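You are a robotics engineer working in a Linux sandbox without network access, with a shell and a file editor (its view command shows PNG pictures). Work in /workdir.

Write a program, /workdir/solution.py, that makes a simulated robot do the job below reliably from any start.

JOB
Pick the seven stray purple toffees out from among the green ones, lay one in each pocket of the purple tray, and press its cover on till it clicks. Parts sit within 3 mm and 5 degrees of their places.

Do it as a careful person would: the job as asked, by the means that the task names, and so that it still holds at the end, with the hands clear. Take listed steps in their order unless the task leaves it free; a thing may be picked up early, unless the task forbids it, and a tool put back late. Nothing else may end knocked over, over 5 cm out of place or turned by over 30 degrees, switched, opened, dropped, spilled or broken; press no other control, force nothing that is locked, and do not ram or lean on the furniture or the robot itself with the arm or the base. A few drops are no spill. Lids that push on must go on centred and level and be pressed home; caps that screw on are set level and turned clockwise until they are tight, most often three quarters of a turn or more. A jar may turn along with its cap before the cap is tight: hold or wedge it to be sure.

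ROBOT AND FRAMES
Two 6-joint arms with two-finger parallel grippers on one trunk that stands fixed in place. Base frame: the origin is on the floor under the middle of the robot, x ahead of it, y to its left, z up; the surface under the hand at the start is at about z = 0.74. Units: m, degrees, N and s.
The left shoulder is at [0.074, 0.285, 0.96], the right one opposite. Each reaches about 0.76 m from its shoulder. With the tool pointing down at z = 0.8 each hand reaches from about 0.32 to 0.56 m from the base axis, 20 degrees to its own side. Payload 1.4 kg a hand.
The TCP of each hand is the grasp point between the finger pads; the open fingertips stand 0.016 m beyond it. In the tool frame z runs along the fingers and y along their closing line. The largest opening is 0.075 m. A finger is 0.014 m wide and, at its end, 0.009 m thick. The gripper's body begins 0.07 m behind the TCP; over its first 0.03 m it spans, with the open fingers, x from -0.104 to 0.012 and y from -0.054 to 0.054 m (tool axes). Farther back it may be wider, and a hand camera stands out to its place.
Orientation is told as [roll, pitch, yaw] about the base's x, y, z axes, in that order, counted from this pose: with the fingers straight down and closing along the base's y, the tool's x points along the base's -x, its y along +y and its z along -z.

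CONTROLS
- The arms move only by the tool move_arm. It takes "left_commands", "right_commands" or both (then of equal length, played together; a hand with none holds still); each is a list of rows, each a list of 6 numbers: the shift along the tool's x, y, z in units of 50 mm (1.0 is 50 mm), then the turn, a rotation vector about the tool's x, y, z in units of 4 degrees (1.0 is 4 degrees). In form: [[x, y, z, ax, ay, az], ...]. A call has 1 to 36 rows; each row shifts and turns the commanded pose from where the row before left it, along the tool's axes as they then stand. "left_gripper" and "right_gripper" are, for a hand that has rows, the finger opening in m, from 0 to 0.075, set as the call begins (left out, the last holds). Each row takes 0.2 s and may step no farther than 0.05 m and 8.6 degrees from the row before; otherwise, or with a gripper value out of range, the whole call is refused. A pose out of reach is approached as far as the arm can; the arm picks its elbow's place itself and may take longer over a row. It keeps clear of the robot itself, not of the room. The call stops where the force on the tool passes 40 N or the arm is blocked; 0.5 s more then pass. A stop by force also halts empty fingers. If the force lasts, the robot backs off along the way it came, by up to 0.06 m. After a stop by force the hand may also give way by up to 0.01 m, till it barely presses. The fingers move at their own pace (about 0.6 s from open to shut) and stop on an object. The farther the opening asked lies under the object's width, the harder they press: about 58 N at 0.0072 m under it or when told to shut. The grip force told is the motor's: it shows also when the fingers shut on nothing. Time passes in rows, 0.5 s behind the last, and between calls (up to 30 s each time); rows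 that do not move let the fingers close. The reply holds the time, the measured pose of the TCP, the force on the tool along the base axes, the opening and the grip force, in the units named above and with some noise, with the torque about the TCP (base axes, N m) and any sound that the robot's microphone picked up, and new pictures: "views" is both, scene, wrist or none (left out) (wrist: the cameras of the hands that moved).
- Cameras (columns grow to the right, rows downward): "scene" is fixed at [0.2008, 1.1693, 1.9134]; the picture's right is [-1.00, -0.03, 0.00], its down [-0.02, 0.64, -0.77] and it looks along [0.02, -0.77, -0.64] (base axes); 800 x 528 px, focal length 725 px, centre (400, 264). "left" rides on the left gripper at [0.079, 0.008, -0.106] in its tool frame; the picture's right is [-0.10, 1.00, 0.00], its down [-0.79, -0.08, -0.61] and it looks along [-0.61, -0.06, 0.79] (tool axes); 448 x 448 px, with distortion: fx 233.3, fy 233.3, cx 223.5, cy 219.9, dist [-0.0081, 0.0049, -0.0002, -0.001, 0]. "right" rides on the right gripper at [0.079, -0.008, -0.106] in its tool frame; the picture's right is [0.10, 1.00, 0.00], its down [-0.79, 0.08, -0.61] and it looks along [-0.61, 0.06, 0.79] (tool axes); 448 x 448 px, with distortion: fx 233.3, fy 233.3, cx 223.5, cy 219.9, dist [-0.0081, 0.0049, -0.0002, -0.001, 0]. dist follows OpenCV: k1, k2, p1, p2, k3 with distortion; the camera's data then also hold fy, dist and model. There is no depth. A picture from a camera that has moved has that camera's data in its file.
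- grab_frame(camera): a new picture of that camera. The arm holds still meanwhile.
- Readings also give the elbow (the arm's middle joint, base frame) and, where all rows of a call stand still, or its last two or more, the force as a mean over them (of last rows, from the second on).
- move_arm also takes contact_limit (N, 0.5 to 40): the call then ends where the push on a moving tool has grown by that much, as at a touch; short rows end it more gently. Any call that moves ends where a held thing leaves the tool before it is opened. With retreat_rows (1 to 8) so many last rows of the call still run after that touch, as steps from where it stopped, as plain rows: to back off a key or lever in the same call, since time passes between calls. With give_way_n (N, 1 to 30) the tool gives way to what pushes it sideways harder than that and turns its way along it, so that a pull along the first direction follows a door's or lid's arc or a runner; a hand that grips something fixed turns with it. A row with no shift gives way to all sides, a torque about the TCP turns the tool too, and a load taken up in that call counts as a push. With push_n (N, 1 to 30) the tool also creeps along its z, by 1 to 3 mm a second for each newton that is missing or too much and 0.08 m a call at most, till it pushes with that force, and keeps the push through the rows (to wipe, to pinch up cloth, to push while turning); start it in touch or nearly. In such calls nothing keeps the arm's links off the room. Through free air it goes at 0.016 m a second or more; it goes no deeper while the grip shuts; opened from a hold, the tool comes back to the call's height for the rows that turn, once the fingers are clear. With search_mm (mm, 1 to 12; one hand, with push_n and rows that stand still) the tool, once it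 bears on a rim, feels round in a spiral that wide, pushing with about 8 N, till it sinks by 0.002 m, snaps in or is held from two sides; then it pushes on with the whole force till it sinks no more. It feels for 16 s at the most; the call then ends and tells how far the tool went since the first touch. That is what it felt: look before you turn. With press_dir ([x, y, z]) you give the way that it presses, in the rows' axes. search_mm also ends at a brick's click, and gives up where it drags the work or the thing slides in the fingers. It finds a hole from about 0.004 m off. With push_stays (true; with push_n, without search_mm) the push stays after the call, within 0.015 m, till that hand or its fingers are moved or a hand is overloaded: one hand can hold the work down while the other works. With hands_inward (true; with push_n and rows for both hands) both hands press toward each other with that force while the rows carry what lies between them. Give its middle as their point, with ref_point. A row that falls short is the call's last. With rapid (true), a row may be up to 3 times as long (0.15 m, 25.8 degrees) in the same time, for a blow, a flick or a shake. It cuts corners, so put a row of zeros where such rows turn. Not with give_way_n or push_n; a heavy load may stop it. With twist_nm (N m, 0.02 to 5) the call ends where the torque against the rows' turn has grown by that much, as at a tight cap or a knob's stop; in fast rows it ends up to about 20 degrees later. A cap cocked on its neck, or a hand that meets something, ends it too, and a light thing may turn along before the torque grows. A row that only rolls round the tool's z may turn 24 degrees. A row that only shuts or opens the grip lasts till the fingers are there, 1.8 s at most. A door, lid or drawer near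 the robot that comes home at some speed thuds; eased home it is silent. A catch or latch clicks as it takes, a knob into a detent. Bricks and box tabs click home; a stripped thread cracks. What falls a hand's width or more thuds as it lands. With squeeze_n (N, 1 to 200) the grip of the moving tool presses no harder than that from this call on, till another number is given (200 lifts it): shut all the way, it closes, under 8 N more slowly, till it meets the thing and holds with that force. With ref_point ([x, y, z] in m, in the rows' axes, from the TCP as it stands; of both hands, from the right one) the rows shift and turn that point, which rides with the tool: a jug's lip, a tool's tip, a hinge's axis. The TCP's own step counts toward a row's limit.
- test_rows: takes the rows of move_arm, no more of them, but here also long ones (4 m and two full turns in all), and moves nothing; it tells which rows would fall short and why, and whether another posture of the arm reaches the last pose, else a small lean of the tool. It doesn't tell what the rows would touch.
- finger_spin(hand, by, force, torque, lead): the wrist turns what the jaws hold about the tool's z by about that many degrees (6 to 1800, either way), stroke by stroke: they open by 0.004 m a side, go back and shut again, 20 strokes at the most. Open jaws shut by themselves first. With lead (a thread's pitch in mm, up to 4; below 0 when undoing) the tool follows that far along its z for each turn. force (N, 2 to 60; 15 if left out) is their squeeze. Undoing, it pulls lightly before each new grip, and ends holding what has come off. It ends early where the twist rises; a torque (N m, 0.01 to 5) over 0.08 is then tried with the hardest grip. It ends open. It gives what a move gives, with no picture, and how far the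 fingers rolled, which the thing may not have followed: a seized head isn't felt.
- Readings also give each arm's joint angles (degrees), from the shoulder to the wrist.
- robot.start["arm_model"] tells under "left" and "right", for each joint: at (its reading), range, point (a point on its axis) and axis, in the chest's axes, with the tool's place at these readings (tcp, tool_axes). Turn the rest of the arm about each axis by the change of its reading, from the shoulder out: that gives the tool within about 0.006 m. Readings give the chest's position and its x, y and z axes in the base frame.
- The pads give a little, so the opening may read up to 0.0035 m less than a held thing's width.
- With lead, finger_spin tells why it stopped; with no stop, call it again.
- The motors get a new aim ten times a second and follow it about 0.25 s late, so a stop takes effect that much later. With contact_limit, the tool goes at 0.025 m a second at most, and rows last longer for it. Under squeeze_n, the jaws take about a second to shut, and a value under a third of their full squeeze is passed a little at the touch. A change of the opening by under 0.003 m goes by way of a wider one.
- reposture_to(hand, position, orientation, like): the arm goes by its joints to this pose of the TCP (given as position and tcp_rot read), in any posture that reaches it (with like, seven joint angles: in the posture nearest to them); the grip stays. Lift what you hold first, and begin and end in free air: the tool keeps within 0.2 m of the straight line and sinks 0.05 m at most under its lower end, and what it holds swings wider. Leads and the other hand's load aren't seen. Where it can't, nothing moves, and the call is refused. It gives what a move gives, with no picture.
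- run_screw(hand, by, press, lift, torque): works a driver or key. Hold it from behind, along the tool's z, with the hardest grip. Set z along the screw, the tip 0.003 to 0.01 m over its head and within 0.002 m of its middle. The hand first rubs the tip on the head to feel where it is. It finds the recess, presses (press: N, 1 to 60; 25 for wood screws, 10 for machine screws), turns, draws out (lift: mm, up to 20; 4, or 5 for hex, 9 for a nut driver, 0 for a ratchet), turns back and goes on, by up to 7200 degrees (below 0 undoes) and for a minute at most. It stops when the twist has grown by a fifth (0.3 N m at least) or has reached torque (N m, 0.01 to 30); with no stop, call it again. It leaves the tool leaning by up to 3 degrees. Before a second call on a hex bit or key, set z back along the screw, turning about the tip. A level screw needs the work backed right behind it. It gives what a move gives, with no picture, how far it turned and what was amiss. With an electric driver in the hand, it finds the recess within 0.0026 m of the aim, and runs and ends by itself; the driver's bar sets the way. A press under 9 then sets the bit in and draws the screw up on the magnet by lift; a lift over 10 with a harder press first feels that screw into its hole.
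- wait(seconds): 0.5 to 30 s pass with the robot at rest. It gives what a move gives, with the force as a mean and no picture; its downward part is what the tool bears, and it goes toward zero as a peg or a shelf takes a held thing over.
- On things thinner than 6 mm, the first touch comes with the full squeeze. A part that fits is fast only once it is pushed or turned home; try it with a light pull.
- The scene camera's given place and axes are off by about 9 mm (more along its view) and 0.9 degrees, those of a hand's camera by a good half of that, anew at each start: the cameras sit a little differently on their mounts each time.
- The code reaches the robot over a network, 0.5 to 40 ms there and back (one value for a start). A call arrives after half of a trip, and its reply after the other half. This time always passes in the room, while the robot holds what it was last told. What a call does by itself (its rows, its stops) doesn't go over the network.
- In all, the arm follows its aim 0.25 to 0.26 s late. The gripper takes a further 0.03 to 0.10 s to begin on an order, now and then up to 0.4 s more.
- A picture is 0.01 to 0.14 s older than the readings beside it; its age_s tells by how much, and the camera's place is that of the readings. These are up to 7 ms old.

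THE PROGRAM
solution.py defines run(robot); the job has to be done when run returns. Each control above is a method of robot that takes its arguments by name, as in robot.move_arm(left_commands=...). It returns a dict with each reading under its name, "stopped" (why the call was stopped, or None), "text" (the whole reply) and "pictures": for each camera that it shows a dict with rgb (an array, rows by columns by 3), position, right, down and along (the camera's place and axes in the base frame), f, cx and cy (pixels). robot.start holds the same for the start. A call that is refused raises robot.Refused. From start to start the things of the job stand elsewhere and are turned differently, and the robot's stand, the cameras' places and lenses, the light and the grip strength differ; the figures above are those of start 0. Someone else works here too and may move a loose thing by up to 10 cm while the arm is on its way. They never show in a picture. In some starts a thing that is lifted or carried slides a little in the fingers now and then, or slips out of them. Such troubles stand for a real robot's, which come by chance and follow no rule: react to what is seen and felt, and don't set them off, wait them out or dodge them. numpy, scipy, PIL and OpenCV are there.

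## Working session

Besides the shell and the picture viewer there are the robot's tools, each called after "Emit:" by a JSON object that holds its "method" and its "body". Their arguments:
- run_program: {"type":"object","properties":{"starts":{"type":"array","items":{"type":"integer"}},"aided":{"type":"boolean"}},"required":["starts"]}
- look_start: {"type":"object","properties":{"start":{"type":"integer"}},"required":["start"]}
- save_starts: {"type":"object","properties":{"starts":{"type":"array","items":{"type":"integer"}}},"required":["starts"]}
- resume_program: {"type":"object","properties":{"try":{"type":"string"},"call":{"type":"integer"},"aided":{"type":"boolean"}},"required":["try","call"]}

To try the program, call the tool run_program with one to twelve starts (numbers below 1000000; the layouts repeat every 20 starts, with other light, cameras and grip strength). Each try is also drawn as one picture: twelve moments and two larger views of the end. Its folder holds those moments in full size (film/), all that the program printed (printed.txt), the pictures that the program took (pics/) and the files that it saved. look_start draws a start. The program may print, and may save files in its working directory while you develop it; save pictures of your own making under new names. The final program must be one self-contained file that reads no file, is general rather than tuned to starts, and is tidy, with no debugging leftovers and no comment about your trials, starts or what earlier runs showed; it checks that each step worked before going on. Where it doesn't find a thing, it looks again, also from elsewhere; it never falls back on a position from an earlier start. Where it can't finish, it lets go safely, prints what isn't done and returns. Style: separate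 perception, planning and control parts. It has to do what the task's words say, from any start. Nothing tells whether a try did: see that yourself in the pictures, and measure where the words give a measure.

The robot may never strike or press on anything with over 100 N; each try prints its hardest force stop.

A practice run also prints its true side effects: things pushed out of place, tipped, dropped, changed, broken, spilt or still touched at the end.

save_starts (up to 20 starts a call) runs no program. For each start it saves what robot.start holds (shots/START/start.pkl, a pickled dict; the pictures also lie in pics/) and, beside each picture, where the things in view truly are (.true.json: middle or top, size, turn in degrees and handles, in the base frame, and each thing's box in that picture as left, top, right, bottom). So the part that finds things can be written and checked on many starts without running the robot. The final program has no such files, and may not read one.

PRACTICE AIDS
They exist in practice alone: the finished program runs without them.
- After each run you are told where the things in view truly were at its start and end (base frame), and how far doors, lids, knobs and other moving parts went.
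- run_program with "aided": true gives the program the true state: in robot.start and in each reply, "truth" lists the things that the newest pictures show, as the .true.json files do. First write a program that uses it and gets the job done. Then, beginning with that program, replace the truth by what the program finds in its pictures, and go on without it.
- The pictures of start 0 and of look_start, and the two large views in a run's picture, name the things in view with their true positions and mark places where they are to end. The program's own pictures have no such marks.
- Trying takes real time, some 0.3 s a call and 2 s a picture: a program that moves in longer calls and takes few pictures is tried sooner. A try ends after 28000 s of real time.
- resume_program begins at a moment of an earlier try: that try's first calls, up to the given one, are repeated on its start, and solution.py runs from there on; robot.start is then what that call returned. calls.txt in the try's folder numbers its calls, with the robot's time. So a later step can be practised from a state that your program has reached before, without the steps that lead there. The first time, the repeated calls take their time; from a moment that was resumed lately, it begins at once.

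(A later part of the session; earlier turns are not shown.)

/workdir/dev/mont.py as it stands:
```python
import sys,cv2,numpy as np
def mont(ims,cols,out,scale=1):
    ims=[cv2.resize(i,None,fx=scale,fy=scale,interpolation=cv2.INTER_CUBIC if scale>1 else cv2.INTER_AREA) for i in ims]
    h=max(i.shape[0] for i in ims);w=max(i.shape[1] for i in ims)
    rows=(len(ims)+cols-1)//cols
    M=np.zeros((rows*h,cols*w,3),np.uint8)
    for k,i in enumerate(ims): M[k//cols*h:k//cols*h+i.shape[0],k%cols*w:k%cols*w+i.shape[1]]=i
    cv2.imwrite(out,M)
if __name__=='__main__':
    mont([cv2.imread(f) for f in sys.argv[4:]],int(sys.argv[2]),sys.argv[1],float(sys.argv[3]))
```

```bash
cd /workdir; cat dev/p2.py
```

```text
# ------------------------------------------------------------------ planning

LIFT = 64 * MM              # takes a toffee from the bin's floor over its rim
COVER_LIFT = 56 * MM        # takes the cover over the bin's rim
TIP_ABOVE_BASE = 3.5 * MM   # how far the fingertips stay above a toffee's underside
CAMERA_TO_BASE = 99 * MM    # how near a hand's camera may come to the axis of its arm's base
LEAST_ELBOW = 38 * DEG      # a straighter arm swings, and misjudges forces
RELEASE_OPENING, PINCH_OPENING, SLIDING_OPENING = 37 * MM, 35.5 * MM, 12 * MM
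FIRM_PINCH = 29.6 * MM      # a narrower pinch sits too high on a toffee's rounded back
HOOK_SLACK = 11 * MM        # how far short of an edge the fingers come down to draw it
LONGEST_TRAY_DRAW, LONGEST_BIN_DRAW = 32 * MM, 37 * MM      # how far they may be drawn out from under the plate

# The tool's pose in the thing's frame as it grips, and as it comes down, which is tilted next to a wall.
Grip = namedtuple("Grip", "tool entry opening cost")
Move = namedtuple("Move", "cost thing grip place")
Draw = namedtuple("Draw", "tool shift")


class Kinematics:
    """The arm's joints as the robot describes them."""

    def __init__(self, start, side):
        model = start["arm_model"][side]
        self.used = [i for i, axis in enumerate(model["axis"]) if np.any(axis)]
        chest = pose(np.array(start["chest axes"]).T, start["chest position"])
        self.at = np.array(model["at"])[self.used] * DEG
        self.limits = np.array(model["range"])[self.used] * DEG + (3 * DEG, -3 * DEG)
        self.limits[2, 0] = max(self.limits[2, 0], LEAST_ELBOW)
        self.points = transform(chest, np.array(model["point"])[self.used])
        axes = np.array(model["axis"])[self.used] @ chest[:3, :3].T
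        self.axes = axes / np.linalg.norm(axes, axis=1)[:, None]
        self.tool = chest @ pose(orthonormal(np.array(model["tool_axes"]).T), model["tcp"])

    def bearing(self, pos):
        return np.arctan2(pos[1] - self.points[0, 1], pos[0] - self.points[0, 0])

    def distance(self, pos):
        return np.linalg.norm(pos[:2] - self.points[0, :2])

    def forward(self, joints):
        frame, points, axes = np.eye(4), [], []
        for turn, point, axis in zip(rotation(self.axes * (joints - self.at)[:, None]), self.points, self.axes):
            points.append(transform(frame, point))
            axes.append(frame[:3, :3] @ axis)
            frame = frame @ pose(turn, point - turn @ point)
        frame = frame @ self.tool
        return frame, np.vstack([np.cross(axes, frame[:3, 3] - points).T, np.transpose(axes)])

    def solve(self, goal):
        """Joint angles that reach the goal with some room to spare, or None."""
        bearing = self.bearing(goal[:3, 3])
        roll = wrap(bearing - yaw_of(goal @ pose(FINGERS_DOWN)))
        if abs(roll) > np.abs(self.limits[5]).max() + 15 * DEG:
            return None
        joints = np.array([bearing * np.sign(self.axes[0, 2]), 0.6, 1.7, 0.9, np.pi / 2,
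                           roll * np.sign(self.axes[5] @ self.tool[:3, 2])])
        weight = np.array([1, 1, 1, 0.2, 0.2, 0.2])
        for _ in range(14):
            joints = np.clip(joints, *self.limits.T)
            frame, jac = self.forward(joints)
            error, jac = weight * gap(frame, goal), jac * weight[:, None]
            if np.linalg.norm(error) < 2e-5:
                return joints
            step = np.linalg.solve(jac.T @ jac + 1e-5 * np.eye(6), jac.T @ error)
            joints = joints + step * min(1, 0.5 / np.abs(step).max())
        return None


def body_points(tool, opening):
    """The outer corners of the gripper and its camera."""
    jaw = opening / 2 / MM
    corners = ((7, jaw + 18, 0), (12, max(jaw + 26, 35), -70), (-60, max(jaw + 26, 45), -70), (-104, 36, -70),
               (29, 10, -90), (88, 15, -100), (95, 15, -112), (101, 15, -124))
    return transform(tool, np.array([(x, side * y, z) for side in (-1, 1) for x, y, z in corners]) * MM)


def clears_plate(tool, opening):
    """Whether the hand keeps clear of the robot's own plate, with some room for steering."""
    corners = body_points(tool, opening)
    return not np.any((corners[:, 0] < PLATE_X + 7 * MM) & (corners[:, 2] < PLATE_Z + 4 * MM))


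def grip_on(heading, lean, tip_height, along=0.0):
    """The tool's pose in a thing's frame, along being towards the side away from the camera.

    tip_height is how far the fingers' lowest corner stays above the thing's origin.
    """
    drop = FINGER_REACH * np.cos(lean) + FINGER_HALF_WIDTH * abs(np.sin(lean))
    offset = along - 10 * MM * np.sin(lean)
    return tool_pose((offset * np.cos(heading), offset * np.sin(heading), tip_height + drop), heading, lean)


FINGER_EDGES = np.array([(x, y, z) for first, last, thickness, z in FINGER_STEPS
                         for x in np.linspace(first, last, (last - first) // 7 + 1) for y in (0, thickness)]) * MM


def finger_points(tool, opening):
    """Points on the fingers' edges."""
    one = FINGER_EDGES + (0, opening / 2, 0)
    return transform(tool, np.vstack([one, one * (1, -1, 1)]))


def entries(heading, lean, along):
    """One grip on a toffee with all the ways to come down to it: narrower, or tilted about the lower fingertip."""
    tool = grip_on(heading * DEG, lean * DEG, TIP_ABOVE_BASE - TOFFEE_HALF[2], along * MM)
    cost = 0.2 * abs(lean + 8) + 0.3 * max(lean - 8, 0) + 0.6 * max(lean - 16, 0) + 0.15 * abs(along)
    grips = []
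    for tilt, (opening, tightness) in product((0, 5, -5, 9, -9, 14, -14), ((42, 0), (38, 2), (35.5, 5))):
        pivot = pose(pos=(0, np.sign(tilt) * opening / 2 * MM, FINGER_REACH))
        entry = tool @ pivot @ pose(rotation([tilt * DEG, 0, 0])) @ inverse(pivot)
        lowest = finger_points(entry, opening * MM)[:, 2].min() + TOFFEE_HALF[2]
        entry = shifted(entry, z=max(2 * MM - lowest, 0)) if tilt else tool
        grips.append(Grip(tool, entry, opening * MM, cost + tightness + 0.35 * abs(tilt) + (tilt != 0)))
    return grips


GRIPS = [entries(*choice) for choice in product((90, -90), (-10, -5, -15, 0, 8, 16, 24), (0, -5, 5, -10, 10, -15, 15))]
GRIP_FINGERS = np.array([[finger_points(grip.entry, grip.opening) for grip in row] for row in GRIPS])
GRIP_COSTS = np.array([[grip.cost for grip in row] for row in GRIPS])


def ranked_grips(toffee, surroundings, wanted_room=5 * MM):
    """Grips whose fingers fit between walls and neighbours, best first. A neighbour gives way to a light touch."""
    fingers = transform(toffee, GRIP_FINGERS)
    wall, neighbour = surroundings.from_walls(fingers), surroundings.from_toffees(fingers) + 2 * MM
    costs = GRIP_COSTS + (2 * np.maximum(wanted_room - wall, 0) + 1.5 * np.maximum(wanted_room - neighbour, 0)) / MM
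    costs[np.minimum(wall, neighbour) < 0.5 * MM] = np.inf
    grips = [row[cost.argmin()]._replace(cost=cost.min()) for row, cost in zip(GRIPS, costs) if cost.min() < np.inf]
    return sorted((grip for grip in grips if surroundings.clears_stand(body_points(toffee @ grip.entry, grip.opening))),
                  key=lambda grip: grip.cost)


def can_take(hand, toffee, grip):
    return hand.can_work_at(toffee @ grip.entry, grip.opening) and (
        grip.entry is grip.tool or hand.can_work_at(toffee @ grip.tool, 35 * MM))


def can_grip(hand, toffee):
    """Whether the hand could grip the toffee if it lay alone."""
    return any(can_take(hand, toffee, row[0]) for row in GRIPS)


def ranked_places(hand, tool, places):
    """The places (cost, pose), turned either way, best first. A camera near the plate or facing it costs more."""
    def awkward(goal):
        return 0.6 * max(8 * MM - hand.past_plate(goal), 0) / MM + abs(yaw_of(goal @ pose(FINGERS_DOWN))) / (90 * DEG)

    ways = [(cost + awkward(way @ tool), way) for cost, place in places for way in both_ways(place)]
    return sorted(ways, key=lambda pair: pair[0])


def plan_move(hand, toffee, grips, places, has_room=lambda tool: True):
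    """The cheapest way to take the toffee to one of the places, which are given as (cost, pose); or None."""
    best, least = None, np.inf
    for grip in sorted(grips, key=lambda grip: grip.cost):
        ways = ranked_places(hand, grip.tool, places) if grip.cost < least else []
        if ways and grip.cost + ways[0][0] < least and can_take(hand, toffee, grip):
            for cost, way in ways:
                goal = way @ grip.tool
                if grip.cost + cost < least and has_room(goal) and hand.can_work_at(goal, RELEASE_OPENING):
                    best, least = Move(grip.cost + cost, toffee, grip, way), grip.cost + cost
    return best


def best_place(hand, tool, places, opening):
    """The cheapest of the places that the hand can take its load to, or None."""
    for _, way in ranked_places(hand, tool, places):
        if hand.reaches(way @ tool, opening) and hand.past_plate(way @ tool) > -10 * MM:
            return way
    return None


# Points on what a toffee covers, and on what it covers together with the fingers.
TOFFEE_FOOT = with_z(np.vstack([rectangle_points(TOFFEE_HALF[:2], 6 * MM, 1 * MM)[0], (0, 0), (0, 0.015), (0, -0.015)]))
LAYING_ROOM = np.vstack([TOFFEE_FOOT, with_z(rectangle_points(np.array([30, 14]) * MM, 7 * MM, 0)[0])])


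def clear_places(surroundings, taker, takers_bin, pockets):
    """Places in the bin, in its frame, from which the taker can bring a toffee to a pocket; as (cost, pose)."""
    spots = np.array(list(product(range(-110, 111, 5), range(-85, 91, 5), (0,)))) * MM
    scored = []
    for yaw in np.arange(0, 180, 15) * DEG:
        place = flat_pose(0, 0, LYING_Z - TABLE_Z, yaw)
        rooms = surroundings.room(transform(surroundings.bin, transform(place, LAYING_ROOM) + spots[:, None]))
        for spot, room in zip(spots[rooms > 0], rooms[rooms > 0]):
            distance = taker.arm.distance(transform(takers_bin, spot))
            scored.append((min(room, 12 * MM) - 0.03 * distance, shifted(place, *spot)))
    tried, places = [], []
    for _, place in sorted(scored, key=lambda pair: -pair[0]):
        if len(tried) < 14 and not any(coincide(place, other, 25.5 * MM, 40 * DEG) for other in tried):
            tried.append(place)
            grips = ranked_grips(surroundings.bin @ place, surroundings, 8 * MM)
            moves = [plan_move(taker, shifted(takers_bin @ place, x, y), grips, pockets)
                     for x, y in ((-0.008, 0), (0.008, 0.008))]
            if None not in moves:
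                cramped = 8 * MM - surroundings.room(transform(surroundings.bin @ place, LAYING_ROOM))
                places.append((max(move.cost for move in moves) + max(cramped / MM, 0), place))
    return places


def roomiest_place_near(place, surroundings):
    shifts = np.array(list(product(range(-16, 17, 2), range(-16, 17, 2), (0,)))) * MM
    rooms = np.minimum(surroundings.room(transform(place, LAYING_ROOM) + shifts[:, None]), 10 * MM)
    best = np.argmax(rooms - 0.15 * np.linalg.norm(shifts, axis=1))
    dbg('roomiest', shifts[best] / MM, rooms[best] / MM, rooms[len(rooms) // 2] / MM)
    return shifted(place, *shifts[best]) if rooms[best] > 0 else place


def presses_on(hand, toffee):
    """The poses in which the hand can set its fingertips on the toffee's back."""
    presses = [toffee @ grip_on(heading * DEG, lean * DEG, TOFFEE_HALF[2])
               for lean, heading in product((-10, 0, 10, 20), (0, 180, 90, -90))]
    return [press for press in presses
            if hand.reaches(press, SLIDING_OPENING) and hand.reaches(shifted(press, z=LIFT), SLIDING_OPENING)]


def grip_cost(toffee, surroundings, grippers, most=np.inf):
    """The cost of the best grip that one of the grippers can take on the toffee, but no more than most."""
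    for grip in ranked_grips(toffee, surroundings, 7 * MM):
        if grip.cost < most and any(can_take(gripper, shifted(toffee, x=-4 * MM), grip) for gripper in grippers):
            return grip.cost
    return most


def plan_slide(hand, surroundings, grippers, most):
    """A press on a toffee and a shift to where one of the grippers can take it, for less than most; or None."""
    def has_room(press):
        return (surroundings.from_walls(finger_points(press, SLIDING_OPENING)) > 1 * MM
                and surroundings.clears_stand(body_points(press, SLIDING_OPENING)))

    toffee, shifts = surroundings.toffee, []
    foot = transform(toffee, TOFFEE_FOOT)
    for shift in np.array(list(product(range(-42, 43, 7), range(-42, 43, 7), (0,)))) * MM:
        swept = foot + shift * np.array([0.33, 0.66, 1])[:, None, None]
        pushed = -surroundings.from_toffees(swept).min()
        if pushed < 8 * MM and surroundings.from_walls(swept[-1]) > 2 * MM and np.linalg.norm(shift) > 9 * MM:
            shifts.append((0.15 * np.linalg.norm(shift) / MM + max(pushed / MM + 2, 0), *shift[:2]))
    presses = [press for press in presses_on(hand, toffee)
               if has_room(press) and surroundings.from_toffees(finger_points(press, SLIDING_OPENING)) > -1.5 * MM]
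    best = None
    for cost, x, y in sorted(shifts)[:40]:
        ends = (press for press in presses
                if has_room(shifted(press, x, y)) and hand.reaches(shifted(press, x, y), SLIDING_OPENING))
        press = next(ends, None) if cost < most else None
        if press is not None:
            total = cost + grip_cost(shifted(toffee, x, y), surroundings, grippers, most)
            if total < most:
                best, most = Draw(press, np.array([x, y])), total
    return best


def clearance(frame, half, other, others_half):
    """The distance between two rectangles on the table."""
    border, others_border = (with_z(rectangle_points(size, 5 * MM, 0)[0]) for size in (half, others_half))
    return min(beyond(other, others_half, transform(frame, border)).min(),
               beyond(frame, half, transform(other, others_border)).min())


def free_run(frame, half, direction, wanted, cover):
    """How much of the wanted way a thing can be drawn before it meets the cover."""
    return next((way for way in np.arange(0, wanted, MM)
                 if clearance(shifted(frame, *direction * way), half, cover, COVER_HALF[:2]) < 5 * MM), wanted)


def plan_tray_draw(hand, tray, pockets, cover, wanted):
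    """The shut fingers in the middle one of these pockets, and the shift with which they draw the tray forward."""
    pocket = min(pockets, key=lambda pocket: abs(pocket[1, 3] - tray[1, 3]) - 0.3 * pocket[0, 3])
    pocket = max(both_ways(pocket), key=lambda way: way[0, 1])
    forward = pocket[:2, 1]
    way = free_run(tray, TRAY_HALF, forward, wanted, cover)
    along = POCKET_HALF[1] - FINGER_HALF_WIDTH - HOOK_SLACK
    for lean in (0, -5, -10):
        tool = pocket @ grip_on(90 * DEG, lean * DEG, 3 * MM - TOFFEE_HALF[2], along)
        if way > 4 * MM and hand.can_work_at(tool, 0):
            return Draw(tool, forward * way)
    return None


def plan_bin_draw(hand, bin_pose, cover, wanted):
    """The shut fingers inside the bin's far wall, and the shift with which they draw it forward."""
    forward = bin_pose[:2, 1]
    way = free_run(bin_pose, BIN_HALF, forward, wanted, cover)
    for x, lean, heading in product((0, 0.03, -0.03), (0, 10, 20), (0, 180)):
        spot = bin_pose @ pose(pos=(x, BIN_HALF[1] - BIN_WALL - FINGER_STEPS[1][2] * MM - HOOK_SLACK, 0))
        tool = spot @ grip_on(heading * DEG, lean * DEG, 28 * MM, -10 * MM)
        farthest = shifted(tool, *forward * (way + 2 * HOOK_SLACK))
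        if way > 4 * MM and hand.can_work_at(tool, 0, 40 * MM) and hand.reaches(farthest, 0):
            return Draw(tool, forward * way)
    return None


def plan_pinches(hand, toffee):
    """The tool's poses in a seated toffee's frame with the fingertips beside it, just over the deck; best first."""
    over_deck = DECK_H - POCKET_FLOOR_H - TOFFEE_HALF[2] + 1 * MM
    choices = ((-5, 0), (-10, 0), (0, 0), (-15, -2), (-20, -3), (-15, 3), (-20, 2), (-25, -2), (-25, 4), (8, 0))
    tools = [grip_on(heading * DEG, lean * DEG, over_deck, along * MM)
             for (lean, along), heading in product(choices, (90, -90))]
    return [tool for tool in tools
            if hand.can_work_at(toffee @ tool, PINCH_OPENING, 30 * MM) and hand.past_plate(toffee @ tool) > 3 * MM]


def viewpoint(hand, target, distance, turns=(0, 25, 50, -25, 75, -50), leans=(0, 10, 20, 30), rise=0.4):
    """A pose that shows the target clear of the fingers and of the plate, or None.

    turns are from the arm's own direction, in degrees like the leans; rise is the
    tangent of the angle by which the target lies above the picture's middle.
    """
    ray = np.array([0, -rise, 1]) / np.hypot(rise, 1)
    bearing = hand.arm.bearing(target)
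    for turn, lean, farther in product(turns, leans, (0, 0.015, 0.03)):
        tool = tool_pose((0, 0, 0), bearing + np.sign(bearing) * turn * DEG, lean * DEG)
        tool[:3, 3] = target - transform(tool @ hand.eye.mount, ray * (distance + farther))
        camera = (tool @ hand.eye.mount)[:3, 3]
        past_plate = camera[0] + (target[0] - 0.035 - camera[0]) * (camera[2] - PLATE_Z) / (camera[2] - target[2])
        if past_plate > PLATE_X and tool[2, 3] > target[2] + 0.074 and hand.reaches(tool, 42 * MM):
            return tool
    return None


COVER_RIM = underside(COVER_HALF * (1, 1, 0))


def overhang(points, cover):
    """How far the points stand out towards the walls, beyond the cover and the room that is known to be free."""
    rim = transform(cover, COVER_RIM)
    return max(points[:, 0].max() - max(FREE_X, *rim[:, 0]), min(FREE_Y, *rim[:, 1]) - points[:, 1].min(), 0)


def cover_grips(hand, cover, leans, headings, lift, spare):
    """The grips on the handle, across it or over its ends, that the arm can take with so much reach to spare."""
    outward = rotation([0, 0, hand.arm.bearing(cover[:3, 3])]) @ (spare, 0, 0)
    for lean, heading in product(leans, headings):
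        tool = grip_on(heading * DEG, lean * DEG, 2 * COVER_HALF[2] + 4 * MM)
        opening = (36 if heading % 180 else 72) * MM
        if hand.can_work_at(shifted(cover @ tool, *outward), opening, lift):
            yield Grip(tool, tool, opening, overhang(body_points(cover @ tool, opening), cover))


def closing_grips(hand, cover, tray):
    """The grips across the handle with which the cover can be put on the tray."""
    home = [(0, shifted(tray, z=COVER_HOME_H))]
    for spare in (20 * MM, 4 * MM):
        for grip in cover_grips(hand, cover, (-8, 0, 6, 12, 18, 24), (90, -90), COVER_LIFT, spare):
            if best_place(hand, grip.tool, home, grip.opening) is not None:
                yield grip


def plan_cover_relay(hand, cover, tray, bin_pose):
    """A short move of the cover over the bare table to where there is a grip for putting it on, or None."""
    def has_room(place, room):
        return (clearance(place, COVER_HALF[:2], tray, TRAY_HALF) > room
                and clearance(place, COVER_HALF[:2], bin_pose, BIN_HALF) > room
                and overhang(transform(place, COVER_RIM), cover) < 2 * MM)

    def can_close_from(place):
        return all(any(closing_grips(hand, shifted(place, *outward[:, 0] * off), tray)) for off in (15 * MM, -10 * MM))

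    grips = sorted((grip for spare in (15 * MM, 0, -20 * MM) for headings in ((90, -90), (0, 180))
                    for grip in cover_grips(hand, cover, (0, 10, 20, 28, 36, 44), headings, 30 * MM, spare)),
                   key=lambda grip: grip.cost)
    outward = rotation([0, 0, hand.arm.bearing(cover[:3, 3])])
    ways = product((0, -30, -60, -90, -120, -150), (0, 30, -30, 60, -60), (0, 25, -25, 50, -50, 75, -75))
    for out, aside, turn in sorted(ways, key=np.linalg.norm) if grips else ():
        way = np.r_[outward @ (out * MM, aside * MM, 0), 0, 0, turn * DEG]
        place = moved(cover, way)
        if (all(has_room(moved(cover, way * share), room) for share, room in ((0.33, 0), (0.66, 3 * MM), (1, 10 * MM)))
                and can_close_from(place)):
            for grip in grips:
                if hand.can_work_at(place @ grip.tool, grip.opening, 30 * MM):
                    return Move(0, cover, grip, place)
    return None


# ------------------------------------------------------------------- control

STILL = [0.0] * 6


class Setback(Exception):
    """A step didn't work; the job is taken up again from a new look."""


@dataclass
class Load:
    """What a hand carries."""

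    tool: np.ndarray        # the tool's pose in the thing's frame
    taken_at: np.ndarray    # the tool's pose as it was read when it gripped
    first_print: np.ndarray = None      # a toffee's print as it looked then


def steps_to(start, end, step):
    """Evenly spaced poses on the straight way from start, which is left out, to end."""
    way = gap(start, end)
    count = int(max(np.linalg.norm(way[:3]) / step, np.linalg.norm(way[3:]) / (8 * DEG))) + 1
    return [moved(start, way * (i + 1) / count) for i in range(count)]


class Hand:
    """Moves one arm, in poses as its eye believes them to be."""

    def __init__(self, robot, side):
        self.robot, self.side = robot, side
        self.arm = Kinematics(robot.start, side)
        self.reply = robot.start
        self.command = self.reading()
        self.eye = Eye(inverse(self.reading()) @ View(robot.start["pictures"][side]).pose)
        self.interrupted = False    # the last move was cut short
        self.adrift = False         # after such a move, the command is only roughly known
        self.sounds = []
        self.load = None

    def read(self, name):
        return self.reply[self.side + "_" + name]

    def reading(self):
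        turn = Rotation.from_euler("xyz", self.read("tcp_rot"), degrees=True).as_matrix()
        return pose(turn @ FINGERS_DOWN, self.read("position"))

    def pose(self):
        return self.as_believed(self.reading())

    def holds(self):
        return self.read("width") > 8 * MM and self.read("grasp_force") > 4

    def as_believed(self, reading):
        return moved(reading, self.eye.offset(self.arm.bearing(reading[:3, 3])))

    def as_read(self, goal):
        return moved(goal, -self.eye.offset(self.arm.bearing(goal[:3, 3])))

    def reaches(self, goal, opening):
        command = self.as_read(goal)
        return (clears_plate(command, opening) and not self.off_the_base(command).any()
                and self.arm.solve(command) is not None)

    def off_the_base(self, command):
        """The level shift that keeps the camera clear of the arm's own base."""
        out = (command @ self.eye.mount)[:2, 3] - self.arm.points[0, :2]
        return out * max(CAMERA_TO_BASE / np.linalg.norm(out) - 1, 0)

    def past_plate(self, goal):
        """How far the camera would stand out beyond the plate's edge; behind it, the plate hides the work."""
        return (goal @ self.eye.mount)[0, 3] - PLATE_X

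    def can_work_at(self, goal, opening, lift=LIFT):
        return (self.past_plate(goal) > -3 * MM and self.reaches(goal, opening)
                and self.reaches(shifted(goal, z=lift), opening))

    def send(self, path, rest, **options):
        """Command the poses, then so many rows of rest. After a stop, the command is where the hand is."""
        steps = [inverse(before) @ after for before, after in zip([self.command] + path, path)]
        rows = [np.r_[step[:3, 3] / 0.05, rotvec(step[:3, :3]) / (4 * DEG)].tolist() for step in steps]
        try:
            self.reply = self.robot.move_arm(**{self.side + "_commands": rows + [STILL] * rest}, **options)
        except self.robot.Refused as refusal:
            raise Setback(f"a move was refused: {refusal}") from refusal
        self.sounds.append(str(self.reply.get("heard", "")))
        if self.reply["stopped"] or any("out of reach" in key for key in self.reply):
            self.command, self.interrupted, self.adrift = self.reading(), True, True
        elif path:
            self.command = path[-1]

    def play(self, path, opening=None, rest=0, look=True, **options):
        """Run through the commanded poses, wait for the soft arm to stop swinging, then take a picture."""
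        if opening is not None:
            options[self.side + "_gripper"] = float(np.clip(opening, 0, FULL_OPENING))
        self.interrupted = False
        self.send(path, rest, **options)
        for _ in range(5):
            before = self.reading()
            self.send([], 1, views="wrist" if look else "none")
            if np.linalg.norm(gap(before, self.reading())[:3]) < 0.7 * MM:
                break
        if look:
            reading = self.reading()
            self.eye.take(self.reply["pictures"][self.side], reading, self.arm.bearing(reading[:3, 3]))

    def straight(self, command, step=0.035, **options):
        self.follow(steps_to(self.command, command, step), **options)

    def follow(self, path, **options):
        while len(path) > 30:
            self.play(path[:30], **dict(options, look=False))
            if self.interrupted:
                return self.play([], **dict(options, rest=1))
            path = path[30:]
        self.play(path, **options)

    def go(self, goal, **options):
        self.straight(self.as_read(goal), **options)

    def nudge(self, six, **options):
        """Move the command by so much, which also works off the joints' friction."""
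        self.straight(moved(self.command, np.asarray(six, float)), **options)

    def rise(self, height, **options):
        self.straight(pose(self.command[:3, :3], self.command[:3, 3] * (1, 1, 0)
                           + (0, 0, self.reading()[2, 3] + height)), step=0.02, **options)

    def draw(self, shift, extra=0.0):
        """Move so far on the level against a friction that holds the soft arm back, then ease off."""
        at_ease = gap(self.reading(), self.command)
        goal = shifted(self.reading(), *shift * (1 + extra / np.linalg.norm(shift)))
        for attempt in range(10):
            rest, strain = gap(self.reading(), goal), gap(moved(self.reading(), at_ease), self.command)
            dbg('draw', rest / ([MM] * 3 + [DEG] * 3), strain[:3] / MM)
            if rest[:2] @ shift < 3.5 * MM * np.linalg.norm(shift) or np.linalg.norm(strain[:3]) > 50 * MM:
                break
            self.nudge(rest * (1 if attempt == 0 else 0.6), step=0.005, look=False)
        self.straight(moved(self.reading(), at_ease), step=0.005, look=False)

    def grip(self, opening, rest=3, **options):
        self.play([], opening=opening, rest=rest, **options)

    def swing(self, goal, **options):
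        """From free air, go by the joints, which keeps clear of their limits, and never dip below the ends."""
        if self.adrift:
            self.command, self.adrift = self.reading(), False
        command = self.as_read(goal)
        first = np.array(self.read("joint angles"))[self.arm.used] * DEG
        last = self.arm.solve(command)
        if last is None:
            return self.straight(command, **options)
        lowest = min(self.command[2, 3], command[2, 3])
        fine = [self.arm.forward(first + (last - first) * share)[0] for share in np.linspace(0, 1, 21)]
        ways = np.array([gap(a, b) for a, b in zip(fine, fine[1:])])
        count = int(20 * max(np.linalg.norm(ways[:, :3], axis=1).max() / 0.033,
                             np.linalg.norm(ways[:, 3:], axis=1).max() / (7 * DEG))) + 1
        path = [self.arm.forward(first + (last - first) * i / count)[0] for i in range(1, count)]
        path = [shifted(frame, *1.3 * self.off_the_base(frame), max(lowest - frame[2, 3], 0)) for frame in path]
        legs = zip([self.command] + path, path + [command])
        self.follow([frame for start, end in legs for frame in steps_to(start, end, 0.045)], **options)

    def steer(self, aim, good_enough, tries=7):
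        """Nudge towards the pose that aim() reads from the newest picture; True once it is there."""
        trailing = gap(self.reading(), self.command)[:3]
        for attempt in range(tries + 1):
            goal = aim()
            error = gap(self.pose(), goal)
            dbg('steer', error / ([MM] * 3 + [DEG] * 3))
            if good_enough(inverse(goal) @ self.pose()):
                return True
            held_back = np.linalg.norm(gap(self.reading(), self.command)[:3] - trailing) > 12 * MM
            if attempt == tries or held_back or (attempt > 1 and self.interrupted):
                return False
            self.nudge(error * (1 if np.linalg.norm(error[:3]) > 4 * MM else 0.8), step=0.008)
```

```bash
cd /workdir; sed -n 236,300p runs/035_start127/trace.txt | cut -c1-220; cat dev/tr.sh; cat dev/show.py
```

```text
   # level match_tray 1 [ 333.07 -535.79  740.  ] -65.83 180 370 [ 2.09  1.42 -3.76] True
122 175.5 persist>move_on>fill_pocket>put_in_pocket>go r [0.3099, -0.5699, 0.7934] [-1.6, 10.7, 23.4] F[0.4, 0.1, 0.5] w0.0306 g17.3  
123 176.2 persist>move_on>fill_pocket>put_in_pocket>go r [0.31, -0.5699, 0.7934] [-1.6, 10.7, 23.4] F[-0.4, -0.8, 0.0] w0.0306 g17.1  
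   # held 0.89 0.85 0.7
   # level match_tray 1 [ 333.53 -535.18  740.  ] -65.74 160 370 [ 1.95  1.74 -3.91] True
   # steer [  0.72  -0.13 -10.44  -0.47  -0.16   0.22]
125 179.1 persist>move_on>fill_pocket>put_in_pocket>steer>nudge r [0.3121, -0.5697, 0.784] [-2.3, 10.5, 23.5] F[0.6, 0.5, 0.5] w0.0306 g17.6  
   # held 0.89 0.84 0.7
   # level match_tray 1 [ 333.79 -535.5   740.  ] -65.69 162 370 [ 1.88  1.8  -3.77] True
   # steer [-1.09 -0.67 -1.17  0.08  0.21  0.06]
   # held 0.89 0.84 0.7
   # level match_tray 1 [ 333.79 -535.5   740.  ] -65.69 162 370 [ 1.88  1.8  -3.77] True
   # steer [-1.1  -0.67 -9.17  0.08  0.21  0.06]
127 180.9 persist>move_on>fill_pocket>put_in_pocket>steer>nudge r [0.3111, -0.5704, 0.7746] [-2.4, 10.8, 23.6] F[-0.4, -0.4, 0.4] w0.0306 g17.5  
128 181.7 persist>move_on>fill_pocket>put_in_pocket>steer>nudge r [0.311, -0.5704, 0.7745] [-2.4, 10.8, 23.6] F[0.0, 0.0, 0.6] w0.0306 g16.6  
   # held 0.89 0.85 0.69
   # level match_tray 1 [ 333.34 -535.93  740.  ] -65.75 160 370 [ 1.92  1.76 -3.75] True
   # steer [-0.47 -0.38  0.3   0.3   0.05 -0.12]
   # misfit [ 0.09 -0.57  5.84] way 180.0 lean -9.48 tips 1.75
130 184.3 persist>move_on>fill_pocket>put_in_pocket>grip r [0.3111, -0.5712, 0.7733] [-2.2, 11.0, 23.7] F[-0.1, 0.1, 0.0] w0.0373 g0.1  
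   # level match_tray 1 [ 333.31 -535.86  740.  ] -65.83 151 370 [ 1.84  1.69 -3.83] True
   # RELEASED 2
   # print [0.25 1.   1.5 ] 0.89
   # OFFSET 2 [0.25 1.   1.5 ]
131 186.1 persist>move_on>fill_pocket>put_in_pocket>rise r [0.3105, -0.5702, 0.8329] [-1.8, 11.2, 23.7] F[-0.6, 0.0, -2.2] w0.0373 g0.1  
   # NEXT [ 326.72 -198.57  752.31] 131.55 0
134 190.7 persist>move_on>fill_pocket>plan>examine>look_at>swing r [0.3449, -0.1951, 0.841] [-2.2, -1.2, 21.0] F[1.4, 0.6, -0.2] w0.0039 g0.0  
   # bin score 21.4
   # level match_bin 4 [ 323.83 -208.47  740.  ] -92.88 105 272 [ 1.07  0.73 -1.12] True
   # bin score 46.62
   # level match_bin 4 [ 324.1  -208.69  740.  ] -92.84 105 272 [ 1.    0.68 -1.13] True
   # toffee [ 317.13 -188.62  752.95] 131.4 0.97 None
   # plan right 61 16 cost 3.5 grip 3.2 w 0.042 lean 8 tilt 0 wall 73.9 nb 8.3
136 196.8 persist>move_on>fill_pocket>pick>swing r [0.3169, -0.1906, 0.8263] [-1.6, -8.0, 41.2] F[1.5, 1.3, -0.1] w0.042 g0.1  
   # toffee [ 316.09 -190.03  753.38] 131.4 0.89 None
138 198.8 persist>move_on>fill_pocket>pick>go r [0.3163, -0.1909, 0.7924] [-1.7, -8.4, 41.3] F[-0.1, 0.0, 0.1] w0.042 g0.0  
139 199.5 persist>move_on>fill_pocket>pick>go r [0.3163, -0.1909, 0.7924] [-1.7, -8.4, 41.3] F[-0.9, -0.4, 0.1] w0.042 g0.0  
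   # toffee [ 315.52 -190.93  754.16] 131.45 0.97 None
   # steer [-1.83 -0.95 -7.77  0.35  0.39  0.39]
141 201.4 persist>move_on>fill_pocket>pick>steer>nudge r [0.3143, -0.1922, 0.7844] [-1.2, -8.2, 42.0] F[0.1, 0.2, 0.5] w0.042 g0.0  
   # toffee [ 315.96 -191.86  754.02] 131.17 0.92 None
   # steer [ 0.62 -0.58  0.09  0.1  -0.07 -0.66]
   # toffee [ 315.97 -191.86  754.02] 131.17 0.92 None
   # steer [ 0.62 -0.58 -9.92  0.1  -0.07 -0.66]
143 203.6 persist>move_on>fill_pocket>pick>steer>nudge r [0.3155, -0.1933, 0.7743] [-0.9, -8.5, 41.5] F[0.4, 1.0, 2.2] w0.042 g0.0  
   # toffee [ 315.72 -192.31  754.38] 131.24 0.92 None
   # steer [-0.83  0.07  0.54 -0.32 -0.05 -0.13]
   # toffee [ 315.71 -192.32  754.39] 131.24 0.92 None
   # steer [-0.84  0.06 -8.45 -0.32 -0.05 -0.13]
145 205.7 persist>move_on>fill_pocket>pick>reach_down>steer>nudge r [0.3144, -0.1927, 0.7652] [-1.0, -8.2, 41.3] F[0.7, 0.1, 0.2] w0.042 g0.0  
   # toffee [ 315.21 -191.53  754.34] 131.56 0.94 None
   # steer [-0.23  0.24  0.61 -0.04 -0.21  0.4 ]
147 209.4 persist>move_on>fill_pocket>pick>grip r [0.3132, -0.193, 0.7638] [-0.9, -8.1, 41.1] F[0.7, -1.3, -0.2] w0.0304 g18.3  
   # toffee [ 315.1  -190.93  753.99] 131.49 0.89 None
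   # grip [-0.33  2.83  8.68] planned [-0.    1.39 10.34]
149 211.7 persist>move_on>fill_pocket>pick>rise r [0.3122, -0.1934, 0.8284] [-0.8, -7.8, 41.1] F[-0.8, 0.5, -1.3] w0.0304 g18.7  
   # held 0.96 0.86 0.84
   # measured 0.81 0.83 [-0.16  0.66  0.87  0.08  1.53 -0.34]
151 216.3 persist>move_on>fill_pocket>put_in_pocket>swing r [0.3274, -0.6138, 0.8225] [-0.7, -7.1, 23.8] F[-0.5, 0.8, -1.1] w0.0304 g19.0  
152 217.0 persist>move_on>fill_pocket>put_in_pocket>swing r [0.3274, -0.6138, 0.8225] [-0.7, -7.1, 23.8] F[-0.8, 0.8, -0.3] w0.0304 g18.5  
   # held 0.95 0.86 0.84
   # level match_tray 1 [ 335.93 -535.65  740.  ] -65.87 185 370 [ 1.61  0.71 -2.98] True
154 220.7 persist>move_on>fill_pocket>put_in_pocket>go r [0.329, -0.6136, 0.7936] [-0.8, -7.0, 23.9] F[-0.2, -0.6, 0.5] w0.0304 g18.2  
   # held 0.93 0.85 0.83
   # level match_tray 1 [ 335.92 -535.45  740.  ] -65.74 165 370 [ 1.7   0.87 -3.28] True
#!/bin/bash
# tr.sh RUN from to : compact trace between call numbers
awk -v a=$2 -v b=$3 '/^[0-9]/{on=($1>=a&&$1<=b)} on' /workdir/runs/$1/trace.txt | sed -E 's/fill_tray>|move_on>|<genexpr>>|close_tray>|>follow|>swing|fill_pocket>//g; s/ +/ /g; s/\[ /[/g; s/ \]/]/g; s/ F\[[^]]*\]/&/' | cut -c1-${4:-170}
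import sys,pickle,cv2,numpy as np
from mont import mont
run=sys.argv[1];ids=[int(a) for a in sys.argv[2].split(',')];cols=int(sys.argv[3]);sc=float(sys.argv[4])
box=[int(a) for a in sys.argv[5].split(',')] if len(sys.argv)>5 else [0,0,448,448]
L=pickle.load(open(f'/workdir/runs/{run}/log.pkl','rb'));ims=[]
for i in ids:
    for c,p in L[i][2].get('pictures',{}).items():
        im=((p['rgb'][box[1]:box[3],box[0]:box[2],::-1]/255.)**.7*255).astype('uint8');im=cv2.resize(im,None,fx=sc,fy=sc,interpolation=cv2.INTER_CUBIC if sc>1 else cv2.INTER_AREA)
        cv2.putText(im,str(i),(3,16),0,.6,(0,255,255),2);ims.append(im)
mont(ims,cols,'/workdir/tmp/a.png')
```

```bash
cd /workdir; grep -n -E "RELEASED|POCKETS|OFFSET|Trying|CENTRE" runs/035_start127/trace.txt | head -50; sed -n 525,600p runs/035_start127/trace.txt | cut -c1-200
```

```text
11:   # POCKETS [0, 1, 2, 3, 4, 5, 6] [] []
111:   # RELEASED 0
113:   # OFFSET 0 [-0.5  -1.25  0.75]
186:   # RELEASED 1
188:   # OFFSET 1 [1.   0.25 3.  ]
257:   # RELEASED 2
259:   # OFFSET 2 [0.25 1.   1.5 ]
316:   # RELEASED 3
318:   # OFFSET 3 [ 0.25 -0.5  -1.5 ]
393:   # RELEASED 4
395:   # OFFSET 4 [ 0.5   2.   -0.75]
460:   # RELEASED 5
462:   # OFFSET 5 [1.25 0.5  0.75]
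525:   # RELEASED 6
527:   # OFFSET 6 [ 0.5  -2.    3.75]
532:   # OFFSET 0 [ 0.26 -1.74  1.5 ]
534:   # OFFSET 1 [-1.01  0.39  0.75]
537:   # OFFSET 3 [-0.24 -0.24  0.  ]
539:   # OFFSET 4 [-0.26  1.26  0.  ]
541:   # OFFSET 5 [0.   0.23 1.5 ]
543:   # OFFSET 6 [ 0.27 -2.27  4.5 ]
544:   # POCKETS [] [0, 1, 2, 3, 4, 5, 6] [2]
548:   # POCKETS [] [0, 1, 2, 3, 4, 5, 6] [2]
552:   # POCKETS [] [0, 1, 2, 3, 4, 5, 6] [2]
556:   # POCKETS [] [0, 1, 2, 3, 4, 5, 6] [2]
624:   # OFFSET 1 [-1.26  0.39  0.75]
627:   # OFFSET 3 [ 0.01 -0.49  0.  ]
629:   # OFFSET 4 [-0.26  1.26 -0.75]
631:   # OFFSET 5 [0.25 0.24 2.25]
633:   # OFFSET 6 [ 0.52 -2.25  5.25]
634:   # POCKETS [] [0, 1, 3, 4, 5, 6] [0, 2]
638:   # OFFSET 0 [ 0.74 -0.98  3.75]
640:   # POCKETS [] [0, 1, 3, 4, 5, 6] [2]
644:   # POCKETS [] [0, 1, 3, 4, 5, 6] [2]
648:   # POCKETS [] [0, 1, 3, 4, 5, 6] [2]
712:   # OFFSET 0 [ 0.27 -1.51 -0.75]
714:   # OFFSET 1 [-1.01  0.39  1.5 ]
717:   # OFFSET 3 [ 0.01 -0.24  0.  ]
719:   # OFFSET 4 [-0.26  1.26  0.  ]
721:   # OFFSET 5 [0.   0.23 2.25]
723:   # OFFSET 6 [ 0.27 -2.27  5.25]
724:   # POCKETS [] [0, 1, 3, 4, 5, 6] [2]
729:   # POCKETS [] [0, 1, 3, 4, 5, 6] [2]
733:   # POCKETS [] [0, 1, 3, 4, 5, 6] [2]
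738:   # POCKETS [] [0, 1, 3, 4, 5, 6] [2]
803:   # OFFSET 1 [-1.26  0.39  0.  ]
806:   # OFFSET 3 [ 0.01 -0.24  0.  ]
808:   # OFFSET 4 [-0.26  1.26  0.  ]
810:   # OFFSET 5 [0.   0.23 1.5 ]
812:   # OFFSET 6 [ 0.52 -2.25  5.25]
   # RELEASED 6
   # print [ 0.5  -2.    3.75] 0.87
   # OFFSET 6 [ 0.5  -2.    3.75]
271 376.5 persist>move_on>fill_pocket>put_in_pocket>rise r [0.3783, -0.5555, 0.8362] [-2.2, 10.7, 23.5] F[1.2, 0.1, -1.8] w0.0362 g0.1  
274 380.6 persist>inspect_tray>look_at>swing r [0.3648, -0.5578, 0.8574] [-2.3, 8.2, -40.3] F[-0.9, 0.8, 0.0] w0.0046 g0.2  
   # level match_tray 1 [ 334.05 -532.36  740.  ] -66.09 166 370 [ 1.7   0.67 -2.04] True
   # print [ 0.75 -0.5   0.75] 0.64
   # OFFSET 0 [ 0.26 -1.74  1.5 ]
   # print [-2.    0.25 -2.25] 0.89
   # OFFSET 1 [-1.01  0.39  0.75]
   # print [-3.75 -1.75  0.75] 0.56
   # print [-0.5   0.25  1.5 ] 0.92
   # OFFSET 3 [-0.24 -0.24  0.  ]
   # print [-0.75 -0.75  0.75] 0.92
   # OFFSET 4 [-0.26  1.26  0.  ]
   # print [-1.25 -0.25  0.75] 0.94
   # OFFSET 5 [0.   0.23 1.5 ]
   # print [-0.25 -0.25  0.75] 0.91
   # OFFSET 6 [ 0.27 -2.27  4.5 ]
   # POCKETS [] [0, 1, 2, 3, 4, 5, 6] [2]
276 386.8 persist>inspect_tray>look_at>swing r [0.3298, -0.5875, 0.8713] [-2.2, 5.0, -46.9] F[0.6, -2.0, -0.1] w0.0046 g0.1  
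   # level match_tray 1 [ 335.94 -534.29  740.  ] -65.94 175 370 [ 1.56  0.8  -2.95] True
   # print [-4.    0.    2.25] 0.52
   # POCKETS [] [0, 1, 2, 3, 4, 5, 6] [2]
278 389.1 persist>inspect_tray>look_at>swing r [0.3308, -0.5888, 0.8709] [-2.1, 4.6, -46.9] F[0.8, -0.5, 0.0] w0.0046 g0.0  
   # level match_tray 1 [ 335.94 -534.36  740.  ] -65.96 170 370 [ 1.48  0.92 -2.78] True
   # print [-4.5   0.25  5.25] 0.53
   # POCKETS [] [0, 1, 2, 3, 4, 5, 6] [2]
280 391.9 persist>inspect_tray>look_at>swing r [0.31, -0.5674, 0.8742] [-1.6, -10.5, -46.7] F[1.5, -0.9, 0.5] w0.0046 g0.2  
   # level match_tray 1 [ 336.09 -536.8   740.  ] -66.13 160 370 [ 0.85  0.96 -3.6 ] True
   # print [-3.    1.75  9.75] 0.34
   # POCKETS [] [0, 1, 2, 3, 4, 5, 6] [2]
   # toffee [ 364.89 -521.04  763.92] 114.46 0.86 None
   # toffee [ 348.94 -480.91  761.68] 115.06 0.81 None
   # toffee [ 292.4  -527.46  765.73] 113.3 0.83 None
   # toffee [ 374.1  -558.68  773.33] 118.56 0.83 None
   # toffee [ 319.72 -600.74  775.5 ] 113.35 0.89 None
   # print [ 0.5  -1.5  -2.25] 0.74
   # toffee [ 273.81 -490.68  773.39] 114.01 0.61 [ 275.14 -491.62  758.    117.75]
   # tray draw inf False
282 397.3 persist>survey>locate_bin>look_at>swing r [0.2908, -0.2591, 0.914] [-0.9, -1.0, 11.8] F[1.1, -0.2, -0.6] w0.0046 g0.1  
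283 398.0 persist>survey>locate_bin>look_at>swing r [0.2908, -0.2591, 0.914] [-0.9, -1.0, 11.8] F[0.5, 0.5, -0.2] w0.0046 g0.0  
   # bin score 55.61
   # level match_bin 1 [ 327.37 -215.19  740.  ] -92.33 204 272 [ 0.63  0.58 -1.18] True
   # bin score 93.41
   # level match_bin 1 [ 327.38 -215.2   740.  ] -92.32 204 272 [ 0.63  0.57 -1.17] True
285 407.9 persist>survey>look_at>swing r [0.3268, -0.1498, 0.9011] [-0.6, -0.8, 29.8] F[-0.3, -0.8, -0.5] w0.0046 g0.0  
286 408.7 persist>survey>look_at>swing r [0.3268, -0.1498, 0.9011] [-0.6, -0.8, 29.8] F[-1.0, -2.1, -0.5] w0.0046 g0.0  
288 412.3 persist>survey>look_at>swing r [0.3593, -0.2982, 0.8983] [-0.8, -0.4, 1.0] F[1.0, 0.5, 0.5] w0.0046 g0.1  
   # print [-1.    0.75 -0.75] 0.9
   # toffee [ 339.69 -467.42  765.67] 114.16 0.67 [ 341.82 -475.98  752.    113.25]
   # print [ -8.   -14.5   -9.75] 0.37
   # toffee [ 371.65 -503.49  748.75] 23.85 0.53 None
290 416.5 persist>survey>look_at>swing r [0.2688, -0.2951, 0.8994] [-0.7, -0.3, 1.7] F[1.1, -0.6, 0.1] w0.0046 g0.0  
291 417.3 persist>survey>look_at>swing r [0.2688, -0.2951, 0.8994] [-0.7, -0.3, 1.7] F[1.1, -0.5, 0.3] w0.0046 g0.0  
   # toffee [ 339.01 -474.4   760.36] 114.04 0.81 None
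   # toffee [ 260.39 -481.22  764.49] 112.05 0.72 None
   # print [ 5.75  3.5  -0.75] 0.2
   # toffee [ 293.53 -514.35  752.53] 29.04 0.33 None
293 421.5 persist>survey>look_at>swing r [0.2633, -0.3841, 0.8985] [-0.7, -0.4, -22.1] F[-1.5, 0.5, 0.2] w0.0046 g0.0  
   # toffee [ 354.22 -515.68  766.28] 113.74 0.92 None
   # toffee [ 262.59 -487.95  764.78] 114.87 0.86 None
   # toffee [ 342.34 -480.62  759.06] 114.05 0.86 None
   # toffee [ 375.73 -566.56  756.35] 119.0 0.75 None
   # toffee [ 284.29 -526.48  761.71] 114.11 0.92 None
295 425.3 persist>survey>look_at>swing r [0.4146, -0.3879, 0.8988] [-0.6, -1.2, -13.7] F[-1.8, -0.2, -0.4] w0.0046 g0.0  
   # toffee [ 377.3  -553.84  759.77] 117.32 0.89 None
   # toffee [ 346.   -468.1   765.94] 113.87 0.83 None
   # print [ 1.5  -1.    2.25] 0.89
   # toffee [ 362.78 -512.26  756.62] 116.1 0.64 [ 362.3  -515.03  752.    116.25]
   # print [-6.75 11.25  3.75] 0.34
   # toffee [ 306.8  -523.23  760.27] 22.32 0.33 None
297 431.1 persist>survey>look_at>swing r [0.2653, -0.2423, 0.899] [-0.3, -0.4, 16.6] F[1.3, -0.8, -0.2] w0.0046 g0.0  
299 434.9 persist>survey>look_at>swing r [0.4152, -0.2408, 0.8994] [-0.6, -1.1, 10.3] F[-1.3, 0.2, -1.2] w0.0046 g0.0  
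301 439.9 persist>survey>look_at>swing r [0.2666, -0.5324, 0.8982] [-0.7, -0.3, -48.2] F[1.5, -1.7, -0.1] w0.0046 g0.0  
   # toffee [ 345.49 -484.3   763.04] 112.9 0.86 None
```

```bash
cd /workdir/dev; python3 show.py 035_start127 130,152,154,158,160,274,276,280 4 1.0
```

```text
(no output)
```

View /workdir/tmp/a.png

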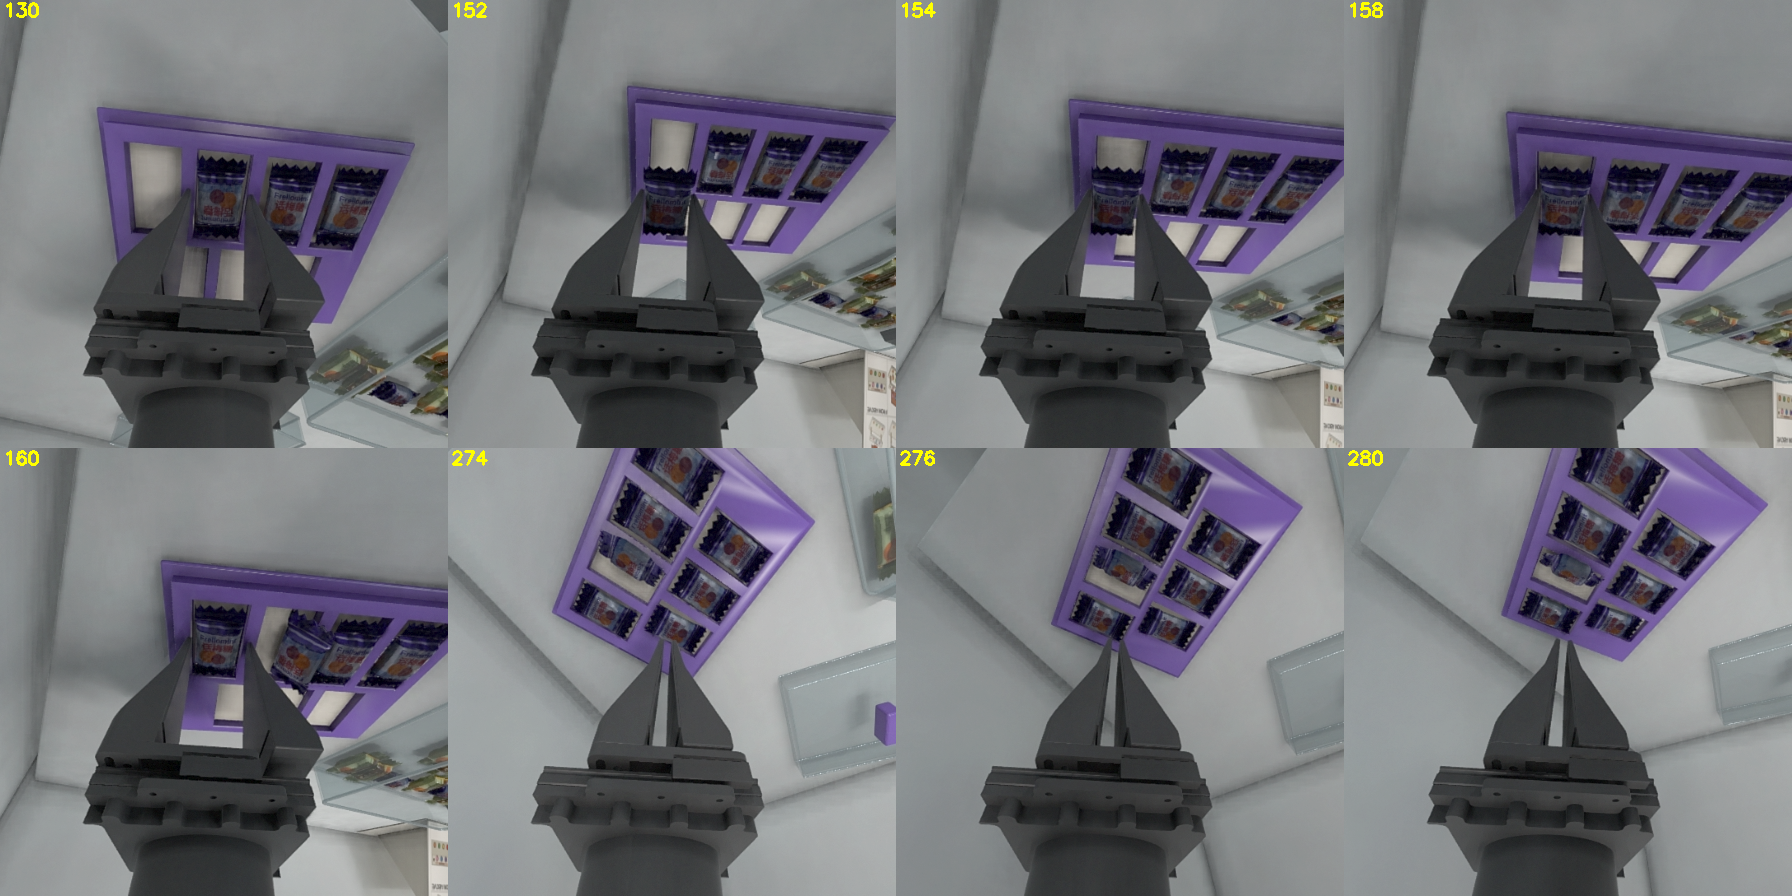

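```bash
cd /workdir; dev/tr.sh 035_start127 152 162 200; cd dev; python3 show.py 035_start127 156,158,160,274,276,280 3 2.4 130,90,370,260
```

```text
152 217.0 persist>put_in_pocket r [0.3274, -0.6138, 0.8225] [-0.7, -7.1, 23.8] F[-0.8, 0.8, -0.3] w0.0304 g18.5 
 # held 0.95 0.86 0.84
 # level match_tray 1 [335.93 -535.65 740.] -65.87 185 370 [1.61 0.71 -2.98] True
154 220.7 persist>put_in_pocket>go r [0.329, -0.6136, 0.7936] [-0.8, -7.0, 23.9] F[-0.2, -0.6, 0.5] w0.0304 g18.2 
 # held 0.93 0.85 0.83
 # level match_tray 1 [335.92 -535.45 740.] -65.74 165 370 [1.7 0.87 -3.28] True
 # steer [-1.19 1.41 -11.27 -0.19 0.35 -0.05]
156 223.7 persist>put_in_pocket>steer>nudge r [0.3284, -0.6124, 0.7831] [-1.0, -6.7, 23.9] F[0.2, 0.8, 0.0] w0.0304 g17.6 
 # held 0.92 0.84 0.8
 # level match_tray 1 [335.75 -535.54 740.] -65.78 152 370 [1.75 0.91 -2.96] True
 # steer [-0.82 0.12 -1.09 0.05 0.17 -0.07]
 # held 0.92 0.84 0.8
 # level match_tray 1 [335.75 -535.54 740.] -65.78 152 370 [1.76 0.91 -2.96] True
 # steer [-0.82 0.12 -9.09 0.05 0.17 -0.07]
158 225.5 persist>put_in_pocket>steer>nudge r [0.3269, -0.612, 0.7739] [-0.8, -6.6, 23.8] F[0.4, -0.7, 0.9] w0.0304 g17.5 
 # held 0.9 0.84 0.78
 # level match_tray 1 [335.39 -536.23 740.] -65.83 149 370 [1.76 0.83 -3.26] True
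 # steer [0.25 -0.95 0.41 -0.04 0.05 -0.05]
 # misfit [0.98 -0.17 7.76] way 180.0 lean 7.98 tips 1.58
160 227.4 persist>put_in_pocket>grip r [0.3259, -0.6118, 0.7738] [-0.5, -6.6, 23.7] F[-0.3, 1.5, 0.4] w0.0363 g0.1 
 # level match_tray 1 [334.9 -536.42 740.] -65.99 142 370 [1.77 0.92 -3.38] True
 # RELEASED 3
 # print [0.25 -0.5 -1.5] 0.87
 # OFFSET 3 [0.25 -0.5 -1.5]
161 229.4 persist>put_in_pocket>rise r [0.325, -0.6108, 0.834] [0.1, -6.3, 23.5] F[-3.3, 3.4, -1.1] w0.0363 g0.1 
 # NEXT [339.35 -90.79 750.26] 166.02 0
```

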